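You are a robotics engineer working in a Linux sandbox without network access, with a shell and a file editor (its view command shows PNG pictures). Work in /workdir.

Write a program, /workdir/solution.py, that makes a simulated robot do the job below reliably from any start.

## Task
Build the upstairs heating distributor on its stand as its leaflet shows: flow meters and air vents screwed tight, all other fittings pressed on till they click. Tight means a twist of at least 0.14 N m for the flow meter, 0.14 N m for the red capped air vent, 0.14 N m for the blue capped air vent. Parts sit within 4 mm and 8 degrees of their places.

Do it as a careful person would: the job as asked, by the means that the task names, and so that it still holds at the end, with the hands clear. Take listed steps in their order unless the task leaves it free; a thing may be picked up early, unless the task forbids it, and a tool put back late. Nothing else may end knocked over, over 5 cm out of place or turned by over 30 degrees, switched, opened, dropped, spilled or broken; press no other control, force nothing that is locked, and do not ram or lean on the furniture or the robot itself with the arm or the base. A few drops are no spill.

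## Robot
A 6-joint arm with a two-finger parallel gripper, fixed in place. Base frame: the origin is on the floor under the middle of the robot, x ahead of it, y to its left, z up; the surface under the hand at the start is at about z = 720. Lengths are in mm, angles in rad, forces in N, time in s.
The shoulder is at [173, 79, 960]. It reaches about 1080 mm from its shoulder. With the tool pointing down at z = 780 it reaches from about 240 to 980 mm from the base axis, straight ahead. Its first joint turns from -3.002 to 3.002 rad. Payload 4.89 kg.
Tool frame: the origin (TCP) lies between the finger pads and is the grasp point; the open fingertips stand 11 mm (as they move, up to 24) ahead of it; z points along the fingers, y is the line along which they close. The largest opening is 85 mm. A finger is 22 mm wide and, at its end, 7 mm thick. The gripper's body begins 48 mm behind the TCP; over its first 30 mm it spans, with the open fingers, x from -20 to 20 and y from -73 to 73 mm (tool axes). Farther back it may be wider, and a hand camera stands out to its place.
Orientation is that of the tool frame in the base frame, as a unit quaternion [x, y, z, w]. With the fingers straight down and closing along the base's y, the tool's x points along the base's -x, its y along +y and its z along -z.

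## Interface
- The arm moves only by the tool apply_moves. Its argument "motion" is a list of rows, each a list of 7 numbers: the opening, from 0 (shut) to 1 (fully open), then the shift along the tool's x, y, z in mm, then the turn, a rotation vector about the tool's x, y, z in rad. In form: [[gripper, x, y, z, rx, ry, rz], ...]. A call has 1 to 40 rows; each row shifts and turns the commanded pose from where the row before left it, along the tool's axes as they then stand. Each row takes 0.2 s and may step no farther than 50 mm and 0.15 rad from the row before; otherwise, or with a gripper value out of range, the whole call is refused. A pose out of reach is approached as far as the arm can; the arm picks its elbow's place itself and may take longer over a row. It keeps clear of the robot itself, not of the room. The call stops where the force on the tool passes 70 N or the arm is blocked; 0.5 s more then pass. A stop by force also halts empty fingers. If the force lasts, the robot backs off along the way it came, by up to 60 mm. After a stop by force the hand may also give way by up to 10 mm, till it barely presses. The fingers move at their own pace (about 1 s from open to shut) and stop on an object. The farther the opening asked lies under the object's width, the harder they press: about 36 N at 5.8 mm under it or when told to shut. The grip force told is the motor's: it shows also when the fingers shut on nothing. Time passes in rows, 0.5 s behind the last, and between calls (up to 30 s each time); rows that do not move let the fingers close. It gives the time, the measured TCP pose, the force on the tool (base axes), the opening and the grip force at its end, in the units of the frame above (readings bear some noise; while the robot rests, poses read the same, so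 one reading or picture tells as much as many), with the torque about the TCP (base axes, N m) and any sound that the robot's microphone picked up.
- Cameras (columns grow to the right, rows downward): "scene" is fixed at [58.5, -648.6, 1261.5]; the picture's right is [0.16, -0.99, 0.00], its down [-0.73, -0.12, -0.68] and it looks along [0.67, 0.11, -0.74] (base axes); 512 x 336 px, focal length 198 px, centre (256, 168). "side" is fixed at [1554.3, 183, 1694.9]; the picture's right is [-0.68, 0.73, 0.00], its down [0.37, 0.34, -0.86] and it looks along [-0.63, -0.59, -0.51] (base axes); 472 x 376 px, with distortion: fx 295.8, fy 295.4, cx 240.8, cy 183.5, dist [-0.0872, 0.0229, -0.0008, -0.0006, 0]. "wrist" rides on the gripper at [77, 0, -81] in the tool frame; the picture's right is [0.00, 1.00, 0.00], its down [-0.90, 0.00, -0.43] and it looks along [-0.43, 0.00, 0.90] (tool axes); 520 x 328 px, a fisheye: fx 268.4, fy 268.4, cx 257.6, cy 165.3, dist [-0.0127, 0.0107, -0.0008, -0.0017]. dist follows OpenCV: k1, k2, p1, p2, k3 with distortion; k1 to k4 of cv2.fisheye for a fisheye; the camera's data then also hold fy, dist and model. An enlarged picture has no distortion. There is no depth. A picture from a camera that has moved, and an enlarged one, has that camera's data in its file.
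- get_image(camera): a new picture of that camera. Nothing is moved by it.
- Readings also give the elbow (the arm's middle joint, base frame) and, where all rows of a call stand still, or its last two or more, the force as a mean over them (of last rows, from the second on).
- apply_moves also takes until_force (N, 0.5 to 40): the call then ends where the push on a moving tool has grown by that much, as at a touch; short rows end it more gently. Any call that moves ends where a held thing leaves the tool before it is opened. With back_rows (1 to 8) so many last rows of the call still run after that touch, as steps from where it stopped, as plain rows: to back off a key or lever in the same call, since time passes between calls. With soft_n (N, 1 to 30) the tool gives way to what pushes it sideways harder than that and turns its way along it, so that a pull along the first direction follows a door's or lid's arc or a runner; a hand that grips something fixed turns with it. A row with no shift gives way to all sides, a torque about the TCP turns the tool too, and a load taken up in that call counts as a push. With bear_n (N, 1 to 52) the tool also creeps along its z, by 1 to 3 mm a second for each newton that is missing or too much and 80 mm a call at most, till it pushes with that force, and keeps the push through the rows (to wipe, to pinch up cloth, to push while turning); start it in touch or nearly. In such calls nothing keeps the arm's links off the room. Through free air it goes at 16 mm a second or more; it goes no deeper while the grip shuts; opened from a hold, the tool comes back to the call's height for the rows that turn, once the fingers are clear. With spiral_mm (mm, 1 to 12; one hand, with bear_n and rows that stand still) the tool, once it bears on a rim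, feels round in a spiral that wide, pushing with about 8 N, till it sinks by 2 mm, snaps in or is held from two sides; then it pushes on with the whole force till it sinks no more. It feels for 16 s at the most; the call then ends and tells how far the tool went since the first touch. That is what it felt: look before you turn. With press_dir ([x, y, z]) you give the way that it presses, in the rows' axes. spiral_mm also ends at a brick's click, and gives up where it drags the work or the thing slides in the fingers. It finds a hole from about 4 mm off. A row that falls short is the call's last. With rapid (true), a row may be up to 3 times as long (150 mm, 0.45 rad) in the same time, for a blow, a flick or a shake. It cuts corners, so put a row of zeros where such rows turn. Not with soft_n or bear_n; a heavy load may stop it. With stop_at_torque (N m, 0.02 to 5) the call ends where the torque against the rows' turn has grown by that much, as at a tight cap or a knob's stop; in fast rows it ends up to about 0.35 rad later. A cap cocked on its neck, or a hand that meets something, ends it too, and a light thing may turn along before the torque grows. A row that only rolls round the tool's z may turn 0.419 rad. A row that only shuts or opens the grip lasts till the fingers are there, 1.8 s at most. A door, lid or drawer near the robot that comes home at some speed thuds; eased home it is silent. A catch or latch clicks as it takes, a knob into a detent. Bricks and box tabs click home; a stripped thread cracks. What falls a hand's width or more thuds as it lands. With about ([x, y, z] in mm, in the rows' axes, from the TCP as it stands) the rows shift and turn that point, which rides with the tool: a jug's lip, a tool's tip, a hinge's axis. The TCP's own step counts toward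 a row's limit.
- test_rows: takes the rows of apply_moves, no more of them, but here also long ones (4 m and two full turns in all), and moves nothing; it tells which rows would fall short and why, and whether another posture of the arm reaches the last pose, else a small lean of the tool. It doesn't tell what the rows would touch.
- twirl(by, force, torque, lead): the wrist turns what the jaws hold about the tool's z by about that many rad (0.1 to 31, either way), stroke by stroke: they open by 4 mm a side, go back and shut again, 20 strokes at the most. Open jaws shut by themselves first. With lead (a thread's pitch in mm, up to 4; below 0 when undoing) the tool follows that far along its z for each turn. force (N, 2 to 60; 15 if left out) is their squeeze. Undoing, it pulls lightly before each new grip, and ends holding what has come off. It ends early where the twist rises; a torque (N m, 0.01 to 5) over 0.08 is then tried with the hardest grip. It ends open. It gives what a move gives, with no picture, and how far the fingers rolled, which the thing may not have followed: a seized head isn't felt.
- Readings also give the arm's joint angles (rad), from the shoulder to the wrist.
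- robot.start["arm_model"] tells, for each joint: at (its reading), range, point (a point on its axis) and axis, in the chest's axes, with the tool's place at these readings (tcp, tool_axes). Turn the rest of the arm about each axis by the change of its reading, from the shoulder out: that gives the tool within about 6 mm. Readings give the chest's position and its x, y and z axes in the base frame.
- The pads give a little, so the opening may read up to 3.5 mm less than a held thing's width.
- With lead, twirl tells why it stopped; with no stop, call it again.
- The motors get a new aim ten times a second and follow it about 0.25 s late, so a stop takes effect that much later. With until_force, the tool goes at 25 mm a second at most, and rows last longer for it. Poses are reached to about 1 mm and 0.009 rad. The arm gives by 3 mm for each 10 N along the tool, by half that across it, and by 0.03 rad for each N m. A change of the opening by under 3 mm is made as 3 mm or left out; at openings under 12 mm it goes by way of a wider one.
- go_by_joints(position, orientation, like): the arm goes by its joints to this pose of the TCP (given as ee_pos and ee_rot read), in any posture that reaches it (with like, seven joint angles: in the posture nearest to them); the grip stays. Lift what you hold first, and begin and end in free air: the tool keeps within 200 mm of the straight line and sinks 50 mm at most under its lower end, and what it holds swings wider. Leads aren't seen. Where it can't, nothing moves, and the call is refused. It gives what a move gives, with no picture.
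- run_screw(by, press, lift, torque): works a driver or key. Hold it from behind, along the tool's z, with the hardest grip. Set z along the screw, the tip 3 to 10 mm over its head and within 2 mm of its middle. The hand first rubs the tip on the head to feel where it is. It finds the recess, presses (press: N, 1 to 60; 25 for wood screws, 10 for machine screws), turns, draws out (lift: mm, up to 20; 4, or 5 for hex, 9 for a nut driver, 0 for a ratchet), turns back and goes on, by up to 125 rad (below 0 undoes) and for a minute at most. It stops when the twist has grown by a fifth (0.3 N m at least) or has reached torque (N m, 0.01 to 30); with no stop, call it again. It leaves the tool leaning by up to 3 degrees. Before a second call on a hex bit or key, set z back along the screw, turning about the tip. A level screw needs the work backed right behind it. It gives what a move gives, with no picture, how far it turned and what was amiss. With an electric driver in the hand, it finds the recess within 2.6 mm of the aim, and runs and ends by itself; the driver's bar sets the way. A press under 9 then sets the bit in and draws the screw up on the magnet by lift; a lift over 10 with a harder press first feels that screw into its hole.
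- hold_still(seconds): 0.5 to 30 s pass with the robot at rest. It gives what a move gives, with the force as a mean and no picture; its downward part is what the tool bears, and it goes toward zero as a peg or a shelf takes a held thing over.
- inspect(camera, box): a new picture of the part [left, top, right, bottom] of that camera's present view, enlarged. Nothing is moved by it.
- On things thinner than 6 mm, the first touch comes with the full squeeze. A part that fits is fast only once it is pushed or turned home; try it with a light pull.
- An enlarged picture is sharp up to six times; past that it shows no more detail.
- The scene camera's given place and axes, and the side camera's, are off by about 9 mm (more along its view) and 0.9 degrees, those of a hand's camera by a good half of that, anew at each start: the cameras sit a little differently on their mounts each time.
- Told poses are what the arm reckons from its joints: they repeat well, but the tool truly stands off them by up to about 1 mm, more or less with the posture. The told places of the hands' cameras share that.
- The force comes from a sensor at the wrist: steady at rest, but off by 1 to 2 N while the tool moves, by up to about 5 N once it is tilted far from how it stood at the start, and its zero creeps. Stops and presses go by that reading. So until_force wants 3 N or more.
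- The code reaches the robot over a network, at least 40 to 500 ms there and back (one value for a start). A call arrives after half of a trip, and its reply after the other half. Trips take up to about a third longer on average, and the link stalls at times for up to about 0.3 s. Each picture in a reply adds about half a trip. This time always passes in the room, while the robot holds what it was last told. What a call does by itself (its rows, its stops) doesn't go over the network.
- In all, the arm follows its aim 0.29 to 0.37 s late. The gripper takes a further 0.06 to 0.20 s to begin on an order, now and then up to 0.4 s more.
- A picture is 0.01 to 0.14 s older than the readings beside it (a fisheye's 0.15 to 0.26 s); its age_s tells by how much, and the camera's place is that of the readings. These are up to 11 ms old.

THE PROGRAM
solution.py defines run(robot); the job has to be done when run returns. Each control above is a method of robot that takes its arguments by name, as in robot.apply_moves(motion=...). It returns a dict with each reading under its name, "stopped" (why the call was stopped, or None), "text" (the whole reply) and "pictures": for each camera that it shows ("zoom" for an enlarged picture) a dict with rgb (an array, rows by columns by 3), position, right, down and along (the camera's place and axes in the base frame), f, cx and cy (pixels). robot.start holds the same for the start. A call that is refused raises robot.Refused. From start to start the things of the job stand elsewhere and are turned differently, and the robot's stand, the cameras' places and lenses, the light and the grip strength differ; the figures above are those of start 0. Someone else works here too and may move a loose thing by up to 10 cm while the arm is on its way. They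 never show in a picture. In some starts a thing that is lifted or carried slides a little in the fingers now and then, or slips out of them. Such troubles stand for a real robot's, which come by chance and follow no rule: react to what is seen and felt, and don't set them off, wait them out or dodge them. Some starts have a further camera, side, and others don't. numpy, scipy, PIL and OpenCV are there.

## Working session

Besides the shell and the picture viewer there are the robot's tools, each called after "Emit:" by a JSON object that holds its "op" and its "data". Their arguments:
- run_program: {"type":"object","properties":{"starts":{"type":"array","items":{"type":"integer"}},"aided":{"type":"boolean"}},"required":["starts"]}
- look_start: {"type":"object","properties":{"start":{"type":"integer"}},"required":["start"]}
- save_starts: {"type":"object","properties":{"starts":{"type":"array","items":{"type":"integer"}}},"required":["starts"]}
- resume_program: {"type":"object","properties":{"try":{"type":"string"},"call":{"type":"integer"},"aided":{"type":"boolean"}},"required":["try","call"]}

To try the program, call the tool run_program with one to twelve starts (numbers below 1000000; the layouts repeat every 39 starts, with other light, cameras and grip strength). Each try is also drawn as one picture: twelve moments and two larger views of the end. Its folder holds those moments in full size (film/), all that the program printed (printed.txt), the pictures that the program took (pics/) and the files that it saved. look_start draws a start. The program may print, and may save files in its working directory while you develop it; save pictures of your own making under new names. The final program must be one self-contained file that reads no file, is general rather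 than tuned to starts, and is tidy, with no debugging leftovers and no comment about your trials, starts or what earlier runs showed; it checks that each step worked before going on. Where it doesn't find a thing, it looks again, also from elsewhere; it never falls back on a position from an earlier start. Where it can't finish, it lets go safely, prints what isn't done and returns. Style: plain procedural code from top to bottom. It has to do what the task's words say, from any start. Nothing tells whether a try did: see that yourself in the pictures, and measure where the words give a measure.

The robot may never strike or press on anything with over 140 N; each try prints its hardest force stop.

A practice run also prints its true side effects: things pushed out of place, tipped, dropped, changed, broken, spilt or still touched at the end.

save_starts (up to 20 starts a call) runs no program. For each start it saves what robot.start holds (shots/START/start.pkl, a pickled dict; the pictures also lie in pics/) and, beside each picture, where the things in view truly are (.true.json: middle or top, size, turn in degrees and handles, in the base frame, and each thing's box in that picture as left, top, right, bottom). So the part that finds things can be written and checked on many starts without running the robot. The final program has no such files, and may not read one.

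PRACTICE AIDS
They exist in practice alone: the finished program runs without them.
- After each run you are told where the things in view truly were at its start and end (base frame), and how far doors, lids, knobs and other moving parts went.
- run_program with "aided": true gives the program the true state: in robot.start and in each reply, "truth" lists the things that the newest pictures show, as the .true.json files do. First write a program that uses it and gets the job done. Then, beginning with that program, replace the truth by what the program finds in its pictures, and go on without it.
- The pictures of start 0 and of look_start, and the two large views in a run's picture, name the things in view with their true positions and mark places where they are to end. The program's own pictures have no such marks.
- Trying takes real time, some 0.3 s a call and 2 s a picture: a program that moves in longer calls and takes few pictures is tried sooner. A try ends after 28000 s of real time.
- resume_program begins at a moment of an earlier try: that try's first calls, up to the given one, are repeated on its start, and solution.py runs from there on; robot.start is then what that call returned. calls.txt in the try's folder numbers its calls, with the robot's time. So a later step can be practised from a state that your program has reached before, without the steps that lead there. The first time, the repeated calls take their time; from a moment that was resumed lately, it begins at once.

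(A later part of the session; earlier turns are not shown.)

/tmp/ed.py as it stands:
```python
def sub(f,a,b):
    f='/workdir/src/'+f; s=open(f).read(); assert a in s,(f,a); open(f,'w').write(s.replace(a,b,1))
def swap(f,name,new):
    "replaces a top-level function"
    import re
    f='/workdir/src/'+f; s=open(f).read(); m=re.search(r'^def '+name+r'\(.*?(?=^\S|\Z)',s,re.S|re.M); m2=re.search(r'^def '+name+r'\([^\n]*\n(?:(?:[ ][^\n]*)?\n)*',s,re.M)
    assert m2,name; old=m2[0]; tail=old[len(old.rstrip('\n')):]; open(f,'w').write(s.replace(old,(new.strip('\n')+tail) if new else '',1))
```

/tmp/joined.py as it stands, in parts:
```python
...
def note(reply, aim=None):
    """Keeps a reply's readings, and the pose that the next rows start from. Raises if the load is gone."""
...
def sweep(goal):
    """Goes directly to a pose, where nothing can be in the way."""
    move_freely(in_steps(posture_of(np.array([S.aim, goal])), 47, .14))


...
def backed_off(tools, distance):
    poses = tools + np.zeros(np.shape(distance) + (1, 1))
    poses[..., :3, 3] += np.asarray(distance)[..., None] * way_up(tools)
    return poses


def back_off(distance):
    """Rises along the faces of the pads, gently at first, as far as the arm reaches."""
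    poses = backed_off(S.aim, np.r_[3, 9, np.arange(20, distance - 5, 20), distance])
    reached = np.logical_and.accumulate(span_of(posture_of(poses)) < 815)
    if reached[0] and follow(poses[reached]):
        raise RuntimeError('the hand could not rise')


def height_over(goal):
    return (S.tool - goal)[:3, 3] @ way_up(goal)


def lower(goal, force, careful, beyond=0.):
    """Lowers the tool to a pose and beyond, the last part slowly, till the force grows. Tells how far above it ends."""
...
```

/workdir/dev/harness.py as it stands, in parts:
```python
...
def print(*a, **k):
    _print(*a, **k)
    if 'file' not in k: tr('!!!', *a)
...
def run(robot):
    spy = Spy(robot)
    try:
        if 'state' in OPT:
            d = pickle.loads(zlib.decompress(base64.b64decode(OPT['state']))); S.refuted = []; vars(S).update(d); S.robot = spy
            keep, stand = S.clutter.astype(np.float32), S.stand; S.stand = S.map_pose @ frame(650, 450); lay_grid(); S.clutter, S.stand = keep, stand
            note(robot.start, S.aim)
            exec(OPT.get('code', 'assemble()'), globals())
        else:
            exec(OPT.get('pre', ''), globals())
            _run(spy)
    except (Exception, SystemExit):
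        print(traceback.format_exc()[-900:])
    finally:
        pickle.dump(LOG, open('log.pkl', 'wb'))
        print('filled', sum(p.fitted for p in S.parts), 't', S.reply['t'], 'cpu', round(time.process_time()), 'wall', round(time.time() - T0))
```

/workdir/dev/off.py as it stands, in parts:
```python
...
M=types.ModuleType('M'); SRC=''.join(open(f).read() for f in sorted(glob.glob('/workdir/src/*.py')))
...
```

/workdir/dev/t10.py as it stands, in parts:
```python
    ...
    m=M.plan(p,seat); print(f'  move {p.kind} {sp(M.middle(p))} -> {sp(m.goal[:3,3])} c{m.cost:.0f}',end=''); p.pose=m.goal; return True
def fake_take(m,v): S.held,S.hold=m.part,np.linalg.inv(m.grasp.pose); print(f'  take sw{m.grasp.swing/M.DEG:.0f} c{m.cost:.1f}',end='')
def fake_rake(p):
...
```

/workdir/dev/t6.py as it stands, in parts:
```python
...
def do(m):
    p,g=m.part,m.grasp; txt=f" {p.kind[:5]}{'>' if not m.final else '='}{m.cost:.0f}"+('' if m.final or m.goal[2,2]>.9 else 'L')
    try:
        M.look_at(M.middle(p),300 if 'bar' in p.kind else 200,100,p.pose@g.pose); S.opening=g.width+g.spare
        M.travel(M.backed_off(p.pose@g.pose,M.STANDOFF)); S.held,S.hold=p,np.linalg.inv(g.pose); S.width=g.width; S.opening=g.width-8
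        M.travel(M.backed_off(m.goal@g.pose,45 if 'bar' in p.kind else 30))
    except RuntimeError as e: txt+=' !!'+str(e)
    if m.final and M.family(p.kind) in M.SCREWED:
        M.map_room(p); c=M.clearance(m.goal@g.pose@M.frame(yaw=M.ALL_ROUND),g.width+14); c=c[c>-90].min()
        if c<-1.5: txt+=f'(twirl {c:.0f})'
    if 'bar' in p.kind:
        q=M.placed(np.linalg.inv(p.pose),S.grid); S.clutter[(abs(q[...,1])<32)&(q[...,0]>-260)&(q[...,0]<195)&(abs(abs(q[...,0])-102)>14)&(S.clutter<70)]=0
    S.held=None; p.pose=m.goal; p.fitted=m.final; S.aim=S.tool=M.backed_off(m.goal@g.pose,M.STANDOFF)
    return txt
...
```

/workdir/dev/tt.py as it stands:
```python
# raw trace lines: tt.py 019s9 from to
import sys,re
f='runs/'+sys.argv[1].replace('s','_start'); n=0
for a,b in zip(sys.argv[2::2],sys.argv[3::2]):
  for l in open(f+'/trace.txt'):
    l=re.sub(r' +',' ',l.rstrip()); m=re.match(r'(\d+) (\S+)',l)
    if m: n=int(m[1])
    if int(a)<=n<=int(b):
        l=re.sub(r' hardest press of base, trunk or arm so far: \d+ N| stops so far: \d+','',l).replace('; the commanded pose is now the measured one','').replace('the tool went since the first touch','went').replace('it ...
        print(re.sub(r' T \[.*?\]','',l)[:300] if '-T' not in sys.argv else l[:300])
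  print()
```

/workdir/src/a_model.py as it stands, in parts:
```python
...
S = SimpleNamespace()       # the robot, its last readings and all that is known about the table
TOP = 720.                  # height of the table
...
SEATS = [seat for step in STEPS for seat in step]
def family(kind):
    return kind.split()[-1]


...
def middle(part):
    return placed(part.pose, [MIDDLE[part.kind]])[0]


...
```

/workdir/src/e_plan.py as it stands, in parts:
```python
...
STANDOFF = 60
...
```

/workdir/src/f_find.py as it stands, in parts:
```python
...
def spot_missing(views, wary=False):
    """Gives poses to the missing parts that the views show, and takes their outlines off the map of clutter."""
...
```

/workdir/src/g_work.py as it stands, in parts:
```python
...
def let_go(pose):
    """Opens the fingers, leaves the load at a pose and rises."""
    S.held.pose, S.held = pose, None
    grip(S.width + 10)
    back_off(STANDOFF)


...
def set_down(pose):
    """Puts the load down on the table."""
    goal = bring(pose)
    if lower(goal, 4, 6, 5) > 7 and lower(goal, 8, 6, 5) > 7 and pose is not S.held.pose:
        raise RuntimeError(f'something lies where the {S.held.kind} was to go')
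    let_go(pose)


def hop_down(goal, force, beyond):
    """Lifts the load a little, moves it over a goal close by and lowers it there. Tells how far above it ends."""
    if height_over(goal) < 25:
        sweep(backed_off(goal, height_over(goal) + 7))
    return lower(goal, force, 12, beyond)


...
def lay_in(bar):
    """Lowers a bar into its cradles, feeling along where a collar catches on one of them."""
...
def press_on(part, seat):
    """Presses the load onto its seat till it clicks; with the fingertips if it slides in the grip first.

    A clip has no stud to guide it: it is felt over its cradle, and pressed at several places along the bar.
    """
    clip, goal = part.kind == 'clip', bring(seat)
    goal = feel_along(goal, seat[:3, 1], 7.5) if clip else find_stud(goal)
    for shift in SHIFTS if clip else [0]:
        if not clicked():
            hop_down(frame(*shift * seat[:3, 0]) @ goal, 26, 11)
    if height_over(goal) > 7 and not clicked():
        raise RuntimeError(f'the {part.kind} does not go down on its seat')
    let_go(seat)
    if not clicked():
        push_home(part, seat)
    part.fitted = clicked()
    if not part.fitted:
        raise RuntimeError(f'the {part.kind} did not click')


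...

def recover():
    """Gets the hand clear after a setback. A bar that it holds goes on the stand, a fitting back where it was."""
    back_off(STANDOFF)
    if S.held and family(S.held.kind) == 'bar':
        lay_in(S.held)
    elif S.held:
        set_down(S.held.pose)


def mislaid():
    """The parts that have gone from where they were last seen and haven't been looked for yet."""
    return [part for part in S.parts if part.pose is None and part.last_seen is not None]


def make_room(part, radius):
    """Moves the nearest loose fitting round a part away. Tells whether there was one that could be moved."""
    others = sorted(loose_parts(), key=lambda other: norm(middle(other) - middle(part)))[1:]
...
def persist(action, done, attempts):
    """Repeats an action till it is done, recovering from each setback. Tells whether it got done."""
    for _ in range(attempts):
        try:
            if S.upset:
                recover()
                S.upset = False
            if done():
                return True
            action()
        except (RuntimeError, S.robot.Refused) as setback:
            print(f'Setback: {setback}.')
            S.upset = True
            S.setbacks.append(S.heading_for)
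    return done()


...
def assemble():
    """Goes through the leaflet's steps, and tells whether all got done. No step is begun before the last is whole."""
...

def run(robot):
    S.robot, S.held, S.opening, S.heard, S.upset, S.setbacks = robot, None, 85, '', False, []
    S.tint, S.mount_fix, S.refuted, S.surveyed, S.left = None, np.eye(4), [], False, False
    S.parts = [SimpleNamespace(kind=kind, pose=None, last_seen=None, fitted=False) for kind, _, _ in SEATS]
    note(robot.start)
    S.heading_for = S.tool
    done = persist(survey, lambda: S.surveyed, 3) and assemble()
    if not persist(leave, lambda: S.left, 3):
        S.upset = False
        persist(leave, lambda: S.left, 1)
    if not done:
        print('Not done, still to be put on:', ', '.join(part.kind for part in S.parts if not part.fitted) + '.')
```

```bash
cd /workdir && cat > /tmp/e.py <<'E'
import sys; sys.path.insert(0,'dev')
from ed import *
swap('g_work.py','leave','')
swap('g_work.py','run','''
def run(robot):
    S.robot, S.held, S.opening, S.heard, S.upsets, S.setbacks = robot, None, 85, '', 0, []
    S.tint, S.mount_fix, S.refuted, S.surveyed = None, np.eye(4), [], False
    S.parts = [SimpleNamespace(kind=kind, pose=None, last_seen=None, fitted=False) for kind, _, _ in SEATS]
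    note(robot.start)
    S.heading_for = S.tool
    done = persist(survey, lambda: S.surveyed, 3) and assemble()
    persist(rise, lambda: S.aim[2, 3] > TOP + 400, 5)
    if not done:
        print('Not done. Still to be put on:', ', '.join(part.kind for part in S.parts if not part.fitted))
''')
swap('g_work.py','recover','''
def recover():
    """Gets the hand empty and clear after a setback.

    A bar that it holds goes on the stand, and a fitting back where it was; if that keeps failing, straight down.
    """
    back_off(STANDOFF)
    if S.held and S.upsets > 2:
        lower(backed_off(S.aim, TOP - S.aim[2, 3]), 5, 30)
        let_go(S.tool @ S.hold)
    elif S.held and family(S.held.kind) == 'bar':
        lay_in(S.held)
    elif S.held:
        set_down(S.held.pose)
    S.upsets = 0
''')
sub('g_work.py',"""            if S.upset:
                recover()
                S.upset = False
""","""            if S.upsets:
                recover()
""")
sub('g_work.py',"S.upset = True","S.upsets += 1")
sub('g_work.py','''def hop_down(goal, force, beyond):
    """Lifts the load a little, moves it over a goal close by and lowers it there. Tells how far above it ends."""
    if height_over(goal) < 25:
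        sweep(backed_off(goal, height_over(goal) + 7))''','''def hop_down(goal, force, beyond, hop=7):
    """Lifts the load a little, moves it over a goal close by and lowers it there. Tells how far above it ends."""
    if height_over(goal) < 25:
        sweep(backed_off(goal, height_over(goal) + hop))''')
sub('g_work.py',"@ goal, 26, 11)","@ goal, 26, 11, 7 if clip else 3)")
E
python /tmp/e.py
sed -i 's/S.held,S.hold=p,np.linalg.inv(g.pose)/S.held,S.hold=p,np.linalg.inv(g.held)/; s/M.backed_off(m.goal@g.pose/M.backed_off(m.goal@g.held/g' dev/t6.py; sed -i 's/inv(m.grasp.pose)/inv(m.grasp.held)/' dev/t10.py
sed -i "s/S.refuted = \[\]; vars(S).update(d); S.robot = spy/S.refuted, S.upsets = [], 0; vars(S).update(d); S.robot = spy/" dev/harness.py
cat dev/t7.py; python dev/build.py; python dev/t6.py 17 20 29 30 2>&1 | cut -c1-400
```

```text
# survey vision on logged runs: t7.py folder...   (saves the state for planning tests)
import sys; sys.path.insert(0,'dev')
from off import *
import os
cv2.setNumThreads(1)
def kind_of(name):
    if 'handle' in name: return name.split()[0]+' handle'
    return NAMES[name]
def survey(folder):
    V=views_of(folder); S.tint=None; S.mount_fix=np.eye(4); S.held=None; S.refuted=[]; S.stand=None; T={}; Q=[]; E=[]
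    for v in V:
        v.paints=M.paints_of(v.rgb,v.lens[0,0]/(v.told[2,3]-720))
        if 'find_stand' in v.who and S.stand is None: S.stand=M.spot_stand(v); first=v is V[0]
        if 'scan' in v.who or 'find_stand' in v.who:
            for x in v.truth or []: T[x['name'],tuple(x['centre'])]=x
    T=list(T.values()); V=[v for v in V if 'scan' in v.who][:19]; res=M.calibrate(V)
    S.stand=M.fit([M.evidence(v,M.STAND,S.stand,[],25) for v in V[-5:]],M.STAND,S.stand,2,.1)[0]
    S.parts=[types.SimpleNamespace(kind=k,pose=None,last_seen=None,fitted=False) for st in M.STEPS for k,_,_ in st]
    M.lay_grid(); M.map_clutter(V); D=[]; sf=M.spot_fittings; M.spot_fittings=lambda v,w:D.extend(sf(v,w)); t=time.time(); M.spot_missing(V); M.spot_fittings=sf
    fb=[x for x in T if x['name']=='flow bar'][0]; e=np.linalg.inv(M.frame(*fb['centre'][:2],720,np.radians(fb['yaw']))@M.frame(34,150))@S.stand
    sp=lambda c:M.placed(np.linalg.inv(S.stand),[c])[0,:2].round()
    print(folder,first,'calib %.2f'%res,'stand',e[:2,3],'%.2f'%np.degrees(e[1,0]),'base',sp(M.SHOULDER),'t %.0f'%(time.time()-t),len(T))
    for p in S.parts:
        if p.pose is None: print('   MISSING',p.kind); continue
        c=M.middle(p); m=[m for m in D if m.pose is p.pose]; tt=[x for x in T if x['name'] in NAMES and kind_of(x['name'])==p.kind or 'handle' in x['name'] and kind_of(x['name'])==p.kind]
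        if not tt: Q.append((p.kind[0]+p.kind.split()[1][0],sp(c).tolist(),round(p.pose[2,2]),round(sum(m[0].quality),2))); continue
        x=min(tt,key=lambda x:np.linalg.norm(c[:2]-x['centre'][:2])); ax=p.pose[:3,2] if x['tilt']>45 else p.pose[:3,0]
        dy=(np.degrees(np.arctan2(ax[1],ax[0]))-x['yaw']+180)%360-180; dy=(dy+90)%180-90 if p.kind=='clip' else 0 if 'dial' in p.kind else dy
        tilt=np.degrees(np.arccos(p.pose[2,2].clip(-1,1)))
        E.append((np.linalg.norm((c-x['centre'])[:2]),abs(dy)))
        if np.linalg.norm(c-x['centre'])>(7 if 'bar' in p.kind else 4.5) or min(abs(dy),abs(abs(dy)-90) if x['tilt']>45 else 99)>9 or abs(tilt-x['tilt'])>10 or (m and sum(m[0].quality)<1.2):
            print(f"   {p.kind:12s} at {sp(c)} err {(c-x['centre']).round(1)} yaw {dy:.0f} tilt {tilt:.0f}/{x['tilt']}",(round(m[0].score),np.array(m[0].quality)) if m else '')
    for m in D:
        if not any(p.pose is m.pose for p in S.parts) and m.trust>2.3: print('   unused',m.kind,sp(M.middle(m)),round(m.trust,2))
    pickle.dump([(m.kind,sp(M.middle(m)),m.score,m.quality,any(p.pose is m.pose for p in S.parts),m.pose[2,2]) for m in D],open('states/D'+folder.split('start')[-1]+'.pkl','wb'))
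    print('   err',np.median(E,0),'min trust',min((round(m.trust,2),m.kind) for m in D if any(p.pose is m.pose for p in S.parts)),'odd',[q for q in Q if q[2]!=('d'==q[0][1])])
    S.aim=S.tool=V[-1].tool; S.truth=T
    os.makedirs('states',exist_ok=True); pickle.dump({k:v for k,v in vars(S).items() if k not in('room','heights','grid')},open('states/'+folder.split('start')[-1]+'.pkl','wb'))
if __name__=='__main__':
    for f in sys.argv[1:]: survey(f)
1738 lines
17: 30 moves; travel 277 cpu 37  RESCUE meter>37L RESCUE blue >19 | meter NO PLAN (array([  81., -262.]), np.float64(977.0)) | actuator NO PLAN (array([ 388., -208.]), np.float64(1031.0)) | actuator NO PLAN (array([ 299., -245.]), np.float64(1026.0))
20: 38 moves; travel 326 cpu 49  RESCUE clip>14 RESCUE blue >70L | red vent NO PLAN (array([ 312., -187.]), np.float64(1000.0)) | meter NO PLAN (array([ 232., -269.]), np.float64(1041.0))
29: 39 moves; travel 349 cpu 45  RESCUE clip>12 RESCUE blue >38L | blue >68L blue >15 blue =0
30: 33 moves; travel 308 cpu 40  RESCUE red h>19 RESCUE red d>13 | actuator NO PLAN (array([ 222., -243.]), np.float64(1014.0))
```

```bash
cd /workdir && python - <<'E'
s=open('dev/t7.py').read()
s=s.replace("D=[]; sf=M.spot_fittings; M.spot_fittings=lambda v,w:D.extend(sf(v,w)); t=time.time(); M.spot_missing(V); M.spot_fittings=sf","D=[]; mp=M.match_part; M.match_part=lambda *a:(D.append(mp(*a)),D[-1])[1]; t=time.time(); rest=M.spot_missing(V); M.match_part=mp; S.refuted=3*rest; D=[m for m in D if any(p.pose is m.pose for p in S.parts) or any((M.middle(m)==c).all() for c in rest)]")
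open('dev/t7.py','w').write(s)
E
```

```text
(no output)
```

Emit:
{"op": "run_program", "data": {"starts": [7,15,17,20,29,30], "aided": true}}

```text
start 7: the program ran to its end; ended at 1923 s after 606 calls; force stops 0; side effects: none; picture: runs/025_start7/film.png
truly, at the start (base frame, mm): flow bar middle [677.0, -441.0, 750.0], turned 45.0 degrees; return bar middle [721.0, -486.0, 750.0], turned 45.0 degrees; saddle clip middle [424.0, -488.0, 731.0], turned -35.0 degrees; saddle clip middle [375.0, -416.0, 731.0], turned -169.0 degrees; saddle clip middle [668.0, -610.0, 731.0], turned 143.0 degrees; saddle clip middle [513.0, -640.0, 731.0], turned 171.0 degrees; flow meter middle [712.0, 30.0, 733.0], turned 25.0 degrees; flow meter middle [873.0, -86.0, 733.0], turned -115.0 degrees; flow meter middle [820.0, 37.0, 733.0], turned -69.0 degrees; flow meter middle [923.0, -306.0, 733.0], turned 76.0 degrees; red capped air vent middle [971.0, -174.0, 735.0], turned 36.0 degrees; blue capped air vent middle [614.0, -684.0, 735.0], turned -25.0 degrees; valve actuator middle [865.0, -252.0, 740.0], turned 113.0 degrees; valve actuator middle [1022.0, -215.0, 740.0], turned -51.0 degrees; valve actuator middle [615.0, 36.0, 740.0], turned 105.0 degrees; valve actuator middle [785.0, -21.0, 740.0], turned 146.0 degrees
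truly, at the end (base frame, mm): flow bar middle [538.0, -303.0, 800.0], turned 45.0 degrees; return bar middle [603.0, -366.0, 767.0], turned 45.0 degrees; saddle clip middle [481.0, -361.0, 810.0], turned 45.0 degrees; saddle clip middle [544.0, -424.0, 777.0], turned -135.0 degrees; saddle clip middle [643.0, -198.0, 810.0], turned -135.0 degrees; saddle clip middle [707.0, -262.0, 777.0], turned -135.0 degrees; flow meter middle [544.0, -297.0, 846.0], turned 71.0 degrees; flow meter middle [509.0, -332.0, 846.0], turned 72.0 degrees; flow meter middle [580.0, -261.0, 846.0], turned 52.0 degrees; flow meter middle [615.0, -226.0, 846.0], turned -107.0 degrees; red capped air vent middle [673.0, -168.0, 842.0], turned -141.0 degrees; blue capped air vent middle [737.0, -231.0, 809.0], turned -136.0 degrees; valve actuator middle [609.0, -360.0, 810.0], turned 34.0 degrees; valve actuator middle [679.0, -289.0, 810.0], turned 101.0 degrees; valve actuator middle [644.0, -325.0, 810.0], turned -158.0 degrees; valve actuator middle [573.0, -396.0, 810.0], turned 21.0 degrees
Setback: the blue vent left the fingers.
Setback: the actuator is no longer where it was.
filled 20 t 1922.9 cpu 120 wall 1768

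start 15: the program ran to its end; ended at 2985 s after 1223 calls; force stops 0; side effects: none; picture: runs/025_start15/film.png
truly, at the start (base frame, mm): flow bar middle [641.0, -476.0, 750.0], turned 45.0 degrees; return bar middle [772.0, -527.0, 749.0], turned 46.0 degrees; saddle clip middle [356.0, -536.0, 731.0], turned 119.0 degrees; saddle clip middle [596.0, -686.0, 731.0], turned -53.0 degrees; saddle clip middle [183.0, -542.0, 731.0], turned -139.0 degrees; saddle clip middle [432.0, -613.0, 731.0], turned -106.0 degrees; flow meter middle [852.0, 5.0, 733.0], turned -28.0 degrees; flow meter middle [888.0, -316.0, 733.0], turned 55.0 degrees; flow meter middle [658.0, -110.0, 733.0], turned -87.0 degrees; flow meter middle [699.0, -155.0, 733.0], turned -179.0 degrees; red capped air vent middle [769.0, 15.0, 735.0], turned 75.0 degrees; blue capped air vent middle [522.0, -714.0, 735.0], turned 88.0 degrees; valve actuator middle [811.0, -58.0, 740.0], turned 51.0 degrees; valve actuator middle [834.0, -149.0, 740.0], turned -15.0 degrees; valve actuator middle [549.0, -155.0, 740.0], turned 113.0 degrees; valve actuator middle [731.0, -43.0, 740.0], turned -109.0 degrees
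truly, at the end (base frame, mm): flow bar middle [503.0, -338.0, 800.0], turned 45.0 degrees; return bar middle [567.0, -401.0, 767.0], turned 45.0 degrees; saddle clip middle [446.0, -396.0, 810.0], turned 45.0 degrees; saddle clip middle [608.0, -233.0, 810.0], turned 45.0 degrees; saddle clip middle [509.0, -460.0, 777.0], turned -135.0 degrees; saddle clip middle [672.0, -297.0, 777.0], turned -135.0 degrees; flow meter middle [580.0, -262.0, 846.0], turned -38.0 degrees; flow meter middle [509.0, -332.0, 846.0], turned -152.0 degrees; flow meter middle [474.0, -367.0, 846.0], turned 34.0 degrees; flow meter middle [545.0, -297.0, 846.0], turned -124.0 degrees; red capped air vent middle [638.0, -204.0, 842.0], turned -119.0 degrees; blue capped air vent middle [702.0, -267.0, 809.0], turned -147.0 degrees; valve actuator middle [538.0, -431.0, 810.0], turned 51.0 degrees; valve actuator middle [608.0, -360.0, 810.0], turned 58.0 degrees; valve actuator middle [549.0, -155.0, 740.0], turned 113.0 degrees; valve actuator middle [573.0, -395.0, 810.0], turned 29.0 degrees
Setback: the actuator is out of reach.
Setback: the actuator is out of reach.
Setback: the actuator is out of reach.
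Setback: the actuator is out of reach.
Setback: the actuator is no longer where it was.
Not done. Still to be put on: actuator, blue handle, red handle, blue dial, red dial
filled 15 t 2985.1 cpu 239 wall 3200

start 17: the program ran to its end; ended at 1420 s after 564 calls; force stops 0; side effects: none; picture: runs/025_start17/film.png
truly, at the start (base frame, mm): flow bar middle [712.0, -547.0, 750.0], turned 45.0 degrees; return bar middle [757.0, -592.0, 750.0], turned 45.0 degrees; saddle clip middle [404.0, -484.0, 731.0], turned -59.0 degrees; saddle clip middle [460.0, -413.0, 731.0], turned 167.0 degrees; saddle clip middle [498.0, -770.0, 731.0], turned 114.0 degrees; saddle clip middle [392.0, -562.0, 731.0], turned 53.0 degrees; flow meter middle [873.0, -546.0, 733.0], turned 161.0 degrees; flow meter middle [598.0, -315.0, 733.0], turned 32.0 degrees; flow meter middle [812.0, -244.0, 733.0], turned 25.0 degrees; flow meter middle [888.0, -308.0, 733.0], turned -2.0 degrees; red capped air vent middle [907.0, -224.0, 735.0], turned -21.0 degrees; blue capped air vent middle [282.0, -671.0, 735.0], turned 112.0 degrees; valve actuator middle [774.0, -82.0, 740.0], turned 173.0 degrees; valve actuator middle [713.0, -160.0, 740.0], turned 27.0 degrees; valve actuator middle [1014.0, -380.0, 740.0], turned 42.0 degrees; valve actuator middle [1051.0, -292.0, 740.0], turned -68.0 degrees
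truly, at the end (base frame, mm): flow bar middle [573.0, -410.0, 800.0], turned 45.0 degrees; return bar middle [638.0, -472.0, 767.0], turned 45.0 degrees; saddle clip middle [404.0, -484.0, 731.0], turned -59.0 degrees; saddle clip middle [679.0, -304.0, 810.0], turned -136.0 degrees; saddle clip middle [580.0, -530.0, 777.0], turned 45.0 degrees; saddle clip middle [742.0, -368.0, 777.0], turned 45.0 degrees; flow meter middle [873.0, -546.0, 733.0], turned 161.0 degrees; flow meter middle [298.0, -509.0, 733.0], turned 26.0 degrees; flow meter middle [812.0, -244.0, 733.0], turned 25.0 degrees; flow meter middle [888.0, -308.0, 733.0], turned -2.0 degrees; red capped air vent middle [908.0, -220.0, 735.0], turned 67.0 degrees; blue capped air vent middle [282.0, -671.0, 735.0], turned 112.0 degrees; valve actuator middle [774.0, -82.0, 740.0], turned 173.0 degrees; valve actuator middle [713.0, -160.0, 740.0], turned 27.0 degrees; valve actuator middle [929.0, -257.0, 740.0], turned 114.0 degrees; valve actuator middle [1007.0, -216.0, 740.0], turned -175.0 degrees
Setback: the meter is out of reach.
Setback: the meter is out of reach.
Setback: the meter is out of reach.
Setback: the meter is out of reach.
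Setback: the meter is out of reach.
Setback: the meter is out of reach.
Setback: the meter is out of reach.
Setback: the meter is out of reach.
Setback: the meter is out of reach.
Setback: the meter is out of reach.
Setback: the meter is out of reach.
Setback: the meter is out of reach.
Setback: the meter is out of reach.
Setback: the meter is out of reach.
Setback: the meter is out of reach.
Setback: the meter is out of reach.
Setback: the meter is out of reach.
Setback: the meter is out of reach.
Not done. Still to be put on: clip, blue vent, red vent, meter, meter, meter, meter, actuator, actuator, actuator, actuator, blue handle, red handle, blue dial, red dial
filled 5 t 1419.8 cpu 214 wall 1535

start 20: the program ran to its end; ended at 2028 s after 727 calls; force stops 0; side effects: none; picture: runs/025_start20/film.png
truly, at the start (base frame, mm): flow bar middle [748.0, -512.0, 750.0], turned 45.0 degrees; return bar middle [792.0, -556.0, 750.0], turned 45.0 degrees; saddle clip middle [441.0, -747.0, 731.0], turned -49.0 degrees; saddle clip middle [457.0, -553.0, 731.0], turned 162.0 degrees; saddle clip middle [577.0, -594.0, 731.0], turned 95.0 degrees; saddle clip middle [592.0, -757.0, 731.0], turned -85.0 degrees; flow meter middle [899.0, -283.0, 733.0], turned 100.0 degrees; flow meter middle [743.0, -69.0, 733.0], turned 80.0 degrees; flow meter middle [893.0, -94.0, 733.0], turned -175.0 degrees; flow meter middle [1021.0, -410.0, 733.0], turned -53.0 degrees; red capped air vent middle [1017.0, -294.0, 735.0], turned -146.0 degrees; blue capped air vent middle [504.0, -783.0, 735.0], turned -62.0 degrees; valve actuator middle [771.0, -152.0, 740.0], turned 34.0 degrees; valve actuator middle [815.0, 12.0, 740.0], turned -20.0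 degrees; valve actuator middle [1002.0, -104.0, 740.0], turned -81.0 degrees; valve actuator middle [1043.0, -194.0, 740.0], turned -12.0 degrees
truly, at the end (base frame, mm): flow bar middle [608.0, -374.0, 800.0], turned 45.0 degrees; return bar middle [672.0, -438.0, 767.0], turned 45.0 degrees; saddle clip middle [778.0, -332.0, 777.0], turned 45.0 degrees; saddle clip middle [714.0, -269.0, 810.0], turned -135.0 degrees; saddle clip middle [615.0, -495.0, 777.0], turned 45.0 degrees; saddle clip middle [552.0, -431.0, 810.0], turned -135.0 degrees; flow meter middle [650.0, -333.0, 846.0], turned 42.0 degrees; flow meter middle [579.0, -403.0, 846.0], turned 38.0 degrees; flow meter middle [614.0, -368.0, 846.0], turned 46.0 degrees; flow meter middle [1049.0, -385.0, 733.0], turned 40.0 degrees; red capped air vent middle [744.0, -240.0, 842.0], turned 98.0 degrees; blue capped air vent middle [807.0, -303.0, 809.0], turned -116.0 degrees; valve actuator middle [771.0, -152.0, 740.0], turned 34.0 degrees; valve actuator middle [815.0, 12.0, 740.0], turned -20.0 degrees; valve actuator middle [1002.0, -104.0, 740.0], turned -81.0 degrees; valve actuator middle [1043.0, -194.0, 740.0], turned -12.0 degrees
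Setback: something was in the way of the arm.
Setback: the return bar does not lie right in its cradles.
Setback: something was in the way of the arm.
Setback: the return bar does not lie right in its cradles.
Setback: something was in the way of the arm.
Setback: the return bar does not lie right in its cradles.
Setback: something was in the way of the arm.
Setback: the return bar does not lie right in its cradles.
Setback: something was in the way of the arm.
Setback: the return bar does not lie right in its cradles.
Setback: the fingers find no way to the meter.
Setback: the fingers find no way to the meter.
Setback: the fingers find no way to the meter.
Setback: the fingers find no way to the meter.
Setback: the fingers find no way to the meter.
Setback: the fingers find no way to the meter.
Setback: the fingers find no way to the meter.
Setback: the fingers find no way to the meter.
Setback: the fingers find no way to the meter.
Setback: the fingers find no way to the meter.
Setback: the fingers find no way to the meter.
Setback: the fingers find no way to the meter.
Setback: the fingers find no way to the meter.
Setback: the fingers find no way to the meter.
Setback: the fingers find no way to the meter.
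Setback: the fingers find no way to the meter.
Not done. Still to be put on: meter, actuator, actuator, actuator, actuator, blue handle, red handle, blue dial, red dial
filled 11 t 2028.1 cpu 162 wall 1960

start 29: the program ran to its end; ended at 2234 s after 708 calls; force stops 0; side effects: none; picture: runs/025_start29/film.png
truly, at the start (base frame, mm): flow bar middle [677.0, -583.0, 750.0], turned 45.0 degrees; return bar middle [721.0, -627.0, 750.0], turned 45.0 degrees; saddle clip middle [473.0, -671.0, 731.0], turned -159.0 degrees; saddle clip middle [380.0, -720.0, 731.0], turned 164.0 degrees; saddle clip middle [378.0, -642.0, 731.0], turned 157.0 degrees; saddle clip middle [273.0, -622.0, 731.0], turned 105.0 degrees; flow meter middle [803.0, -228.0, 733.0], turned 139.0 degrees; flow meter middle [849.0, -186.0, 733.0], turned 18.0 degrees; flow meter middle [871.0, -379.0, 733.0], turned -2.0 degrees; flow meter middle [963.0, -203.0, 733.0], turned 73.0 degrees; red capped air vent middle [716.0, -73.0, 735.0], turned -109.0 degrees; blue capped air vent middle [484.0, -908.0, 735.0], turned -31.0 degrees; valve actuator middle [853.0, -72.0, 740.0], turned -86.0 degrees; valve actuator middle [656.0, -239.0, 740.0], turned 60.0 degrees; valve actuator middle [975.0, -304.0, 740.0], turned -133.0 degrees; valve actuator middle [823.0, -322.0, 740.0], turned -56.0 degrees
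truly, at the end (base frame, mm): flow bar middle [538.0, -445.0, 800.0], turned 45.0 degrees; return bar middle [602.0, -509.0, 767.0], turned 45.0 degrees; saddle clip middle [544.0, -566.0, 777.0], turned -135.0 degrees; saddle clip middle [481.0, -502.0, 810.0], turned -135.0 degrees; saddle clip middle [643.0, -339.0, 810.0], turned -135.0 degrees; saddle clip middle [707.0, -403.0, 777.0], turned -135.0 degrees; flow meter middle [544.0, -439.0, 846.0], turned 65.0 degrees; flow meter middle [579.0, -403.0, 846.0], turned 83.0 degrees; flow meter middle [614.0, -368.0, 846.0], turned 56.0 degrees; flow meter middle [508.0, -474.0, 846.0], turned -119.0 degrees; red capped air vent middle [672.0, -310.0, 842.0], turned 60.0 degrees; blue capped air vent middle [736.0, -373.0, 809.0], turned 68.0 degrees; valve actuator middle [608.0, -503.0, 810.0], turned -13.0 degrees; valve actuator middle [573.0, -538.0, 810.0], turned 14.0 degrees; valve actuator middle [643.0, -467.0, 810.0], turned 15.0 degrees; valve actuator middle [678.0, -432.0, 810.0], turned 152.0 degrees
Setback: the meter left the fingers.
Setback: the actuator left the fingers.
Setback: the actuator is no longer where it was.
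Setback: the actuator is no longer where it was.
filled 20 t 2234.0 cpu 144 wall 1964

start 30: the program ran to its end; ended at 1888 s after 557 calls; force stops 0; side effects: none; picture: runs/025_start30/film.png
truly, at the start (base frame, mm): flow bar middle [748.0, -512.0, 750.0], turned 45.0 degrees; return bar middle [792.0, -556.0, 750.0], turned 45.0 degrees; saddle clip middle [541.0, -678.0, 731.0], turned 92.0 degrees; saddle clip middle [448.0, -777.0, 731.0], turned 84.0 degrees; saddle clip middle [299.0, -561.0, 731.0], turned 47.0 degrees; saddle clip middle [443.0, -652.0, 731.0], turned -162.0 degrees; flow meter middle [1001.0, -287.0, 733.0], turned -174.0 degrees; flow meter middle [720.0, -111.0, 733.0], turned 53.0 degrees; flow meter middle [782.0, -200.0, 733.0], turned 83.0 degrees; flow meter middle [864.0, -258.0, 733.0], turned -10.0 degrees; red capped air vent middle [881.0, -88.0, 735.0], turned -102.0 degrees; blue capped air vent middle [358.0, -620.0, 735.0], turned -155.0 degrees; valve actuator middle [958.0, -183.0, 740.0], turned -131.0 degrees; valve actuator middle [1000.0, -96.0, 740.0], turned -124.0 degrees; valve actuator middle [993.0, -397.0, 740.0], turned -139.0 degrees; valve actuator middle [943.0, -2.0, 740.0], turned 19.0 degrees
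truly, at the end (base frame, mm): flow bar middle [609.0, -374.0, 800.0], turned 45.0 degrees; return bar middle [673.0, -437.0, 767.0], turned 45.0 degrees; saddle clip middle [714.0, -269.0, 810.0], turned 45.0 degrees; saddle clip middle [552.0, -431.0, 810.0], turned 45.0 degrees; saddle clip middle [778.0, -332.0, 777.0], turned 45.0 degrees; saddle clip middle [615.0, -495.0, 777.0], turned -135.0 degrees; flow meter middle [686.0, -297.0, 846.0], turned 64.0 degrees; flow meter middle [580.0, -403.0, 846.0], turned 73.0 degrees; flow meter middle [615.0, -368.0, 846.0], turned 45.0 degrees; flow meter middle [650.0, -332.0, 846.0], turned 91.0 degrees; red capped air vent middle [743.0, -238.0, 842.0], turned 85.0 degrees; blue capped air vent middle [809.0, -302.0, 809.0], turned 18.0 degrees; valve actuator middle [644.0, -466.0, 810.0], turned 59.0 degrees; valve actuator middle [679.0, -431.0, 810.0], turned 69.0 degrees; valve actuator middle [715.0, -395.0, 810.0], turned -11.0 degrees; valve actuator middle [750.0, -360.0, 810.0], turned 55.0 degrees
filled 20 t 1887.9 cpu 117 wall 1815
```

```bash
cd /workdir; python dev/tv.py runs/025_start15 | grep -v "final\|twirl\|^= [0-9]* [a-z]" | cut -c1-200 | head -70
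```

```text
  45 blue handle to spot c32.9 w 54 16 sw90 from [-209.1 28.1] to [-382. -39.9] ^0.5 w54.1 ^-0.0
  57 blue dial to spot c12.3 w 37.5 16 sw7 from [-177.8 114.5] to [-350. -150.] ^-0.8 w37.7 ^0.3
  bar True[-1.6 44.7 62.] flow bar: [0.2 0.3 -3.5]
  bar True[-0.1 -44.9 29.5] return bar: [-0.1 -0.5 -4.]
= 99
  101 !!! Setback: the actuator is out of reach.
= 102 | rc104 FALSE  recheck False None
= 104
  108 !!! search actuator (array([598.8, -112.9, 20.]), 'actuator: [-252. -55.5 0.] yaw 51.0 vs 45 tilt 91 vs 90')
= 108
  110 !!! Setback: the actuator is out of reach.
= 111 | rc113 FALSE  recheck False None
= 113
  161 !!! search actuator (array([598.4, -112.4, 20.]), 'actuator: [-251.4 -55.6 0.] yaw 51.0 vs 45 tilt 91 vs 90')
= 161
  163 !!! Setback: the actuator is out of reach.
= 164
  166 !!! Setback: the actuator is out of reach.
= 167 | rc169 FALSE  recheck False None
= 169
  217 !!! search actuator (array([597.1, -111.4, 20.]), 'actuator: [-249.8 -55.4 0.] yaw 51.0 vs 45 tilt 91 vs 90')
= 217 | rc219 FALSE  recheck False None
= 219
  267 !!! search actuator (array([597.9, -112.6, 20.]), 'actuator: [-251.2 -55.1 0.] yaw 51.0 vs 45 tilt 91 vs 90')
= 267 | rc269 FALSE  recheck False None
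= 269
  317 !!! search actuator (array([597.4, -112. , 20.]), 'actuator: [-250.4 -55.1 0.] yaw 51.0 vs 44 tilt 91 vs 90')
= 317 | rc319 FALSE  recheck False None
= 319
  367 !!! search actuator (array([596.8, -112.2, 20.]), 'actuator: [-250.1 -54.7 0.] yaw 51.0 vs 44 tilt 91 vs 90')
= 367 | rc369 FALSE  recheck False None
= 369
  417 !!! search actuator (array([597.8, -112.8, 20.]), 'actuator: [-251.2 -54.9 0.] yaw 51.0 vs 44 tilt 91 vs 90')
= 417 | rc419 FALSE  recheck False None
= 419
  467 !!! search actuator (array([597.5, -111.8, 20.]), 'actuator: [-250.3 -55.5 0.] yaw 51.0 vs 47 tilt 91 vs 90')
  525 blue vent to spot c14.8 w 30 16 sw52 from [-287.1 -234.6] to [-250. -170.] ^-0.8 w29.9 ^-0.3
  551 red vent to spot c15.8 w 30 16 sw60 from [402. 106.8] to [390. 260.] ^0.3 w29.9 ^-0.2
  577 meter to spot c30.1 w 26 16 sw90 from [236.2 96.8] to [256.3 178.3] ^0.3 w26.0 ^0.0
  589 meter to spot c13.1 w 26 16 sw45 from [248.8 150.6] to [250. 150.] ^-0.1 w25.2 ^-0.0
  615 meter to spot c30.4 w 26 16 sw98 from [253.6 -211.4] to [171.5 -155.4] ^-0.4 w25.5 ^0.1
  627 meter to spot c12.4 w 26 16 sw60 from [200.1 -148.2] to [250. -120.] ^0.3 w25.5 ^0.6
  653 meter to spot c30.4 w 26 16 sw90 from [234. 36.1] to [290.9 -0.1] ^0.3 w26.0 ^0.2
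  665 meter to spot c13.3 w 26 16 sw60 from [271.8 21.3] to [250. -120.] ^0.6 w25.5 ^-0.3
  691 meter to spot c31.2 w 26 16 sw90 from [455.6 41.1] to [466.4 128.3] ^0.3 w26.0 ^-0.1
  703 meter to spot c13.4 w 26 16 sw60 from [463.1 100.1] to [350. 240.] ^0.0 w25.5 ^-0.5
  729 actuator to spot c13.6 w 40 16 sw45 from [381.5 25.3] to [410. 20.] ^-0.4 w40.0 ^1.1
  755 actuator to spot c14.2 w 40 16 sw60 from [336.6 92.8] to [320. 90.] ^-0.0 w39.5 ^-0.7
  781 actuator to spot c31.1 w 40 16 sw90 from [333.8 -55.4] to [333.1 -27.8] ^-0.1 w39.5 ^0.0
  793 actuator to spot c13.0 w 40 16 sw52 from [323.4 -50.5] to [310. -50.]
  795 !!! Setback: the actuator is no longer where it was.
  798 actuator to spot c13.3 w 40 16 sw45 from [323.7 -50.3] to [310. -50.] ^-0.0 w39.5 ^0.0
  872 !!! search actuator (array([560. , -175.8, 20.]), 'actuator: [-531. -80.7 0.] yaw 113.0 vs 44 tilt 91 vs 90') | rc874 FALSE  recheck False None
  922 !!! search actuator (array([597.5, -112.2, 20.]), 'actuator: [-512.6 -152.1 0.] yaw 113.0 vs 45 tilt 91 vs 90') | rc924 FALSE  recheck False None
  972 !!! search actuator (array([597.1, -113. , 20.]), 'actuator: [-512.9 -151.3 0.] yaw 113.0 vs 45 tilt 91 vs 90') | rc974 FALSE  recheck False None
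  1022 !!! search actuator (array([597.4, -112.2, 20.]), 'actuator: [-512.5 -152. 0.] yaw 113.0 vs 46 tilt 91 vs 90') | rc1024 FALSE  recheck False None
  1072 !!! search actuator (array([559.4, -175.3, 20.]), 'actuator: [-530.3 -80.6 0.] yaw 113.0 vs 45 tilt 91 vs 90') | rc1074 FALSE  recheck False None
  1122 !!! search actuator (array([598.7, -112.2, 20.]), 'actuator: [-513.4 -153. 0.] yaw 113.0 vs 42 tilt 91 vs 90') | rc1124 FALSE  recheck False None
  1172 !!! search actuator (array([597.8, -111.5, 20.]), 'actuator: [-512.4 -152.8 0.] yaw 113.0 vs 44 tilt 91 vs 90') | rc1174 FALSE  recheck False None
  1222 !!! search actuator (array([598.3, -112.3, 20.]), 'actuator: [-513.2 -152.7 0.] yaw 113.0 vs 44 tilt 91 vs 90')
  1223 !!! Not done. Still to be put on: actuator, blue handle, red handle, blue dial, red dial
  1223 !!! filled 15 t 2985.1 cpu 239 wall 3200
```

```bash
cd /workdir && python dev/tv.py runs/025_start17 | grep -v "twirl\|out of reach" | cut -c1-200 | awk '!/^= [0-9]+ *$/' | head -60; echo; python dev/tv.py runs/025_start20 0 330 | grep -v "twirl" | cut -c1-200 | head -60
```

```text
  45 meter to spot c36.6 w 26 16 sw90 from [49.8 93.9] to [-293.6 198.3] ^0.6 w25.2 ^-0.1
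  57 blue handle to spot c19.7 w 54 9 sw60 from [-216.3 -54.] to [-380. -60.] ^-0.1 w54.1 ^0.1
= 67 flow bar
  69 flow bar final c0.4 w 32 16 sw7 from [-33.3 -150.6] to [0. 45.] ^0.3 w32.0 ^0.9
  bar True[-0.4 44.4 62.] flow bar: [1.1 0.1 -3.5]
= 83 return bar
  85 return bar final c1.4 w 32 16 sw0 from [-33. -214.1] to [0. -45.] ^0.4 w32.0 ^-1.5
  bar True[-0.5 -45.4 29.5] return bar: [1.6 0. -4.]
= 99 ^-0.7 w32.3
  109 meter [82.5 -263.2] 978
  109  to [82.1 -262.1] False
  109 actuator [298.9 -244.9] 1025 ^0.2
  114  to [308.7 -160.4] True
  114 actuator [388.9 -206.3] 1030 ^-0.0
  119  to [390.6 -121.3] True ^2.6
  bar True[1.3 -44.8 29.5] return bar: [1.8 0.2 -4.]
  131 !!! search actuator (array([410.6, -123.9, 20.]), 'actuator: [0.7 -0.3 0.] yaw -175.0 vs -92 tilt 91 vs 90')
= 184 return bar
= 185 clip
  187 clip final c2.4 w 55 16 sw0 from [-341.8 -156.6] to [-113. -45.1] ^-0.1 w54.4 ^0.6 heard: snap ^-0.4
= 199 clip
  201 clip final c4.5 w 55 16 sw15 from [-269.3 65.9] to [115.6 -44.6] ^0.6 w54.4 ^0.4 heard: snap ^-0.9
= 213 clip | rc215 FALSE  recheck False None
  219 !!! search clip (array([-206.4, 111.3, 11.5]), 'clip: [1.1 -0.1 -0.5] yaw -59.0 vs -60 tilt 0 vs 0') | rc221 FALSE  recheck False None
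  225 !!! search clip (array([-207.3, 111.7, 11.5]), 'clip: [2.1 0.3 -0.5] yaw -59.0 vs -59 tilt 0 vs 0') | rc227 FALSE  recheck False None
  231 !!! search clip (array([-205.8, 111.3, 11.5]), 'clip: [0.7 -0.5 -0.5] yaw -59.0 vs -59 tilt 0 vs 0') | rc233 FALSE  recheck False None
  281 !!! search clip (array([-207.1, 112. , 11.5]), 'clip: [2.1 0. -0.5] yaw -59.0 vs -60 tilt 0 vs 0') | rc283 FALSE  recheck False None
  331 !!! search clip (array([-206.5, 111.6, 11.5]), 'clip: [1.4 -0.1 -0.5] yaw -59.0 vs -60 tilt 0 vs 0') | rc333 FALSE  recheck False None
  381 !!! search clip (array([-207.8, 111.4, 11.5]), 'clip: [2.1 0.9 -0.5] yaw -59.0 vs -60 tilt 0 vs 0') | rc383 FALSE  recheck False None
  431 !!! search clip (array([-206.5, 111.1, 11.5]), 'clip: [1. 0.2 -0.5] yaw -59.0 vs -60 tilt 0 vs 0') | rc433 FALSE  recheck False None
  481 !!! search clip (array([-206.4, 111.2, 11.5]), 'clip: [1. 0.1 -0.5] yaw -59.0 vs -60 tilt 0 vs 0')
= 481 clip | rc483 FALSE  recheck False None
  531 !!! search clip (array([612.5, 70. , 11.5]), 'clip: [-270.7 -432.1 45.5] yaw 45.0 vs -56 tilt 0 vs 0') | rc533 FALSE  recheck False None
  537 !!! search clip (array([-116.1, 122.2, 11.5]), 'clip: [0.8 -0.4 -0.5] yaw 167.0 vs -13 tilt 0 vs 0')
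  539 clip to spot c73.1 w 55 16 sw180 from [-116.3 122.7] to [-220. 150.] ^-0.2 w54.7 ^-0.1
  551 clip final c3.1 w 55 16 sw0 from [-219.9 149.9] to [113.9 44.1] ^-0.1 w54.7 ^0.9 heard: snap ^-0.3
  564 !!! Not done. Still to be put on: clip, blue vent, red vent, meter, meter, meter, meter, actuator, actuator, actuator, actuator, blue handle, red handle, blue dial, red dial
  564 !!! filled 5 t 1419.8 cpu 214 wall 1535


  45 clip to spot c13.7 w 55 16 sw7 from [-212.1 -90.2] to [-340. 90.] ^0.8 w54.9 ^0.0
= 61 flow bar
  63 flow bar final c1.1 w 32 16 sw15 from [-33.3 -151.5] to [-0. 45.] ^0.1 w31.9 ^-0.2
  bar True[-0.8 44.8 62.] flow bar: [1.3 0.2 -3.5]
= 77 return bar
  79 return bar final c1.5 w 32 16 sw7 from [-33.6 -214.3] to [0. -45.] ^-0.5 w31.9 ^-0.9
  bar True[-0.4 -45.1 29.5] return bar: [0.6 -0.2 -4.]
= 93 ^-0.6 w31.9
  103 red vent [311.6 -187.] 1001 ^-0.5
  108  to [329.1 -103.8] True
  108 meter [232.6 -268.8] 1041 ^0.1
  114  to [157.5 -229.1] True ^-0.3
  bar True[-0. -45.1 29.5] return bar: [1.4 -0.5 -4.]
= 123
  127 !!! search red vent (array([327.6, -96. , 15.]), 'red vent: [-0. -1.3 0.] yaw -58.0 vs -143 tilt 91 vs 90')
= 127
  131 !!! search meter (array([157.2, -263.5, 13.]), 'meter: [1.8 -2.3 0.] yaw 41.0 vs -46 tilt 91 vs 90')
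= 131 ^-0.1 w31.9
  142 meter [156.5 -264.1] 1011 ^-0.6
  147  to [217. -166.3] True ^6.2 ^9.6 ^6.0 ^9.8 ^6.7 ^6.3
  bar True[1.1 -45. 29.5] return bar: [0.6 -0.3 -4.]
= 165
  169 !!! search meter (array([219.5, -265. , 13.]), 'meter: [2.6 -2.2 0.] yaw -141.0 vs -54 tilt 91 vs 90')
= 169 ^-0.1 w31.9
  179 meter [220.5 -267.2] 1035 ^-0.9
  184  to [256.8 -158.1] True ^-0.0
  bar True[0.1 -45. 29.5] return bar: [1.3 -0.7 -4.]
= 192
  196 !!! search meter (array([270.6, -271.4, 13.]), 'meter: [1.8 -2.7 0.] yaw 40.0 vs -54 tilt 91 vs 90')
= 196 ^-0.2 w32.5
  206 meter [270. -272.8] 1060
  208 !!! Setback: something was in the way of the arm. ^14.3 ^14.4 ^14.4 ^14.5 ^14.6 ^14.6
  bar Fals[5.9 -45.4 39.6] return bar: [0.5 -0.8 -3.9]
  227 !!! Setback: the return bar does not lie right in its cradles.
= 228
  230 return bar final c0.0 w 32 16 sw0 from [-26.6 -45.1] to [0. -45.] ^-0.8 w31.9 ^-0.9
  bar True[0.1 -44.9 29.5] return bar: [1.3 0.3 -4.]
= 244 ^0.0 w32.5
  254 meter [270.4 -273.3] 1060
  256 !!! Setback: something was in the way of the arm. ^15.2 ^15.2 ^15.1 ^15.1 ^15.1
  bar Fals[4.3 -45. 40.1] return bar: [0.9 -0.7 -4.3]
  273 !!! Setback: the return bar does not lie right in its cradles.
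= 274
  276 return bar final c0.0 w 32 16 sw0 from [-27.5 -44.9] to [0. -45.] ^0.1 w31.9 ^-0.3
  bar True[-0.2 -44.9 29.5] return bar: [0.6 -0.4 -4.]
= 290 ^0.4 w32.5
  300 meter [269.7 -273.4] 1060
  302 !!! Setback: something was in the way of the arm. ^15.7 ^15.7 ^15.7 ^15.4 ^16.0 ^15.8
  bar Fals[10.3 -45.4 39.7] return bar: [0.3 -0.9 -4.2]
  321 !!! Setback: the return bar does not lie right in its cradles.
= 322
  324 return bar final c0.0 w 32 16 sw0 from [-21.9 -45.3] to [0. -45.] ^-0.2 w31.9
```

```bash
cd /workdir && python dev/t7.py runs/025_start15 runs/025_start17; python dev/tt.py 025s20 200 212 | cut -c1-330; python dev/pv.py 025s20:125,129,133,167,171,194,198 025s17:215,221,227,537,539 c=4 s=.55
```

```text
runs/025_start15 True calib 0.30 stand [ 0.56 -0.23] -0.04 base [-109.  598.] t 23 33
   actuator     at [ 598. -112.] err [250.7  55.1   0. ] yaw -6 tilt 90/91 (1842, array([0.54, 0.83]))
   unused red handle [ 451. -210.] 2.6
   unused red handle [ 450. -138.] 2.61
   err [0.85 1.37] min trust (np.float64(2.18), 'actuator') odd []
runs/025_start17 True calib 0.29 stand [-1.93  1.26] -0.16 base [-108.  696.] t 24 24
   unused red handle [ 451. -206.] 2.59
   unused red handle [ 451. -137.] 2.68
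   err [1.75 0.56] min trust (np.float64(3.35), 'meter') odd []
200 recheck/look_at/picture picture
 recheck True return bar:  [ 2. -0.3 -4. ] yaw 45.0 vs 45 tilt 0 vs 0
201 draw_in/take/travel 3 t 489.9 [681.9, -434.7, 835.9] F [-1.6, -0.4, 0.1] w 48.4
202 draw_in/take/picture picture
203 draw_in/take/sweep 1 t 491.5 [682.3, -433.4, 825.4] F [-1.6, 0.1, 0.7] w 48.4
204 draw_in/take/lower 9 {uf: 7} t 494.5 [679.0, -430.8, 775.5] F [-1.4, -0.3, 1.1] w 48.4
 above -0.2
205 draw_in/take/grip 1 t 497.0 [679.7, -431.3, 776.0] F [0.9, -2.8, 2.1] w 32.5
206 draw_in/take/back_off 5 t 498.7 [687.4, -427.2, 828.8] F [12.8, 13.7, -16.6] w 31.9
--- rake meter [ 270. -272.8 13. ] 1060
207 draw_in/rake/travel 13 t 503.5 [1004.6, -212.5, 872.4] F [0.2, 0.7, -8.6] w 31.9
208 draw_in/rake/travel 4 t 505.2 [927.4, -285.5, 883.2] F [-0.9, 0.8, -7.8] w 31.9
!!! Setback: something was in the way of the arm.
209 recover/back_off 5 t 507.0 [931.3, -285.2, 942.6] F [-0.7, 0.4, -8.9] w 31.9
210 lay_in/bring/travel 8 t 509.3 [680.2, -427.5, 823.8] F [5.8, 4.8, -9.9] w 31.9
211 feel_along/hop_down/lower 19 {uf: 10} t 511.8 [677.9, -431.5, 791.1] F [-1.4, -0.3, -2.6] w 31.9 STOP
 above 14.3
212 feel_along/hop_down/sweep 1 t 512.7 [678.1, -430.8, 795.8] F [2.2, -3.8, -9.9] w 31.9
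```

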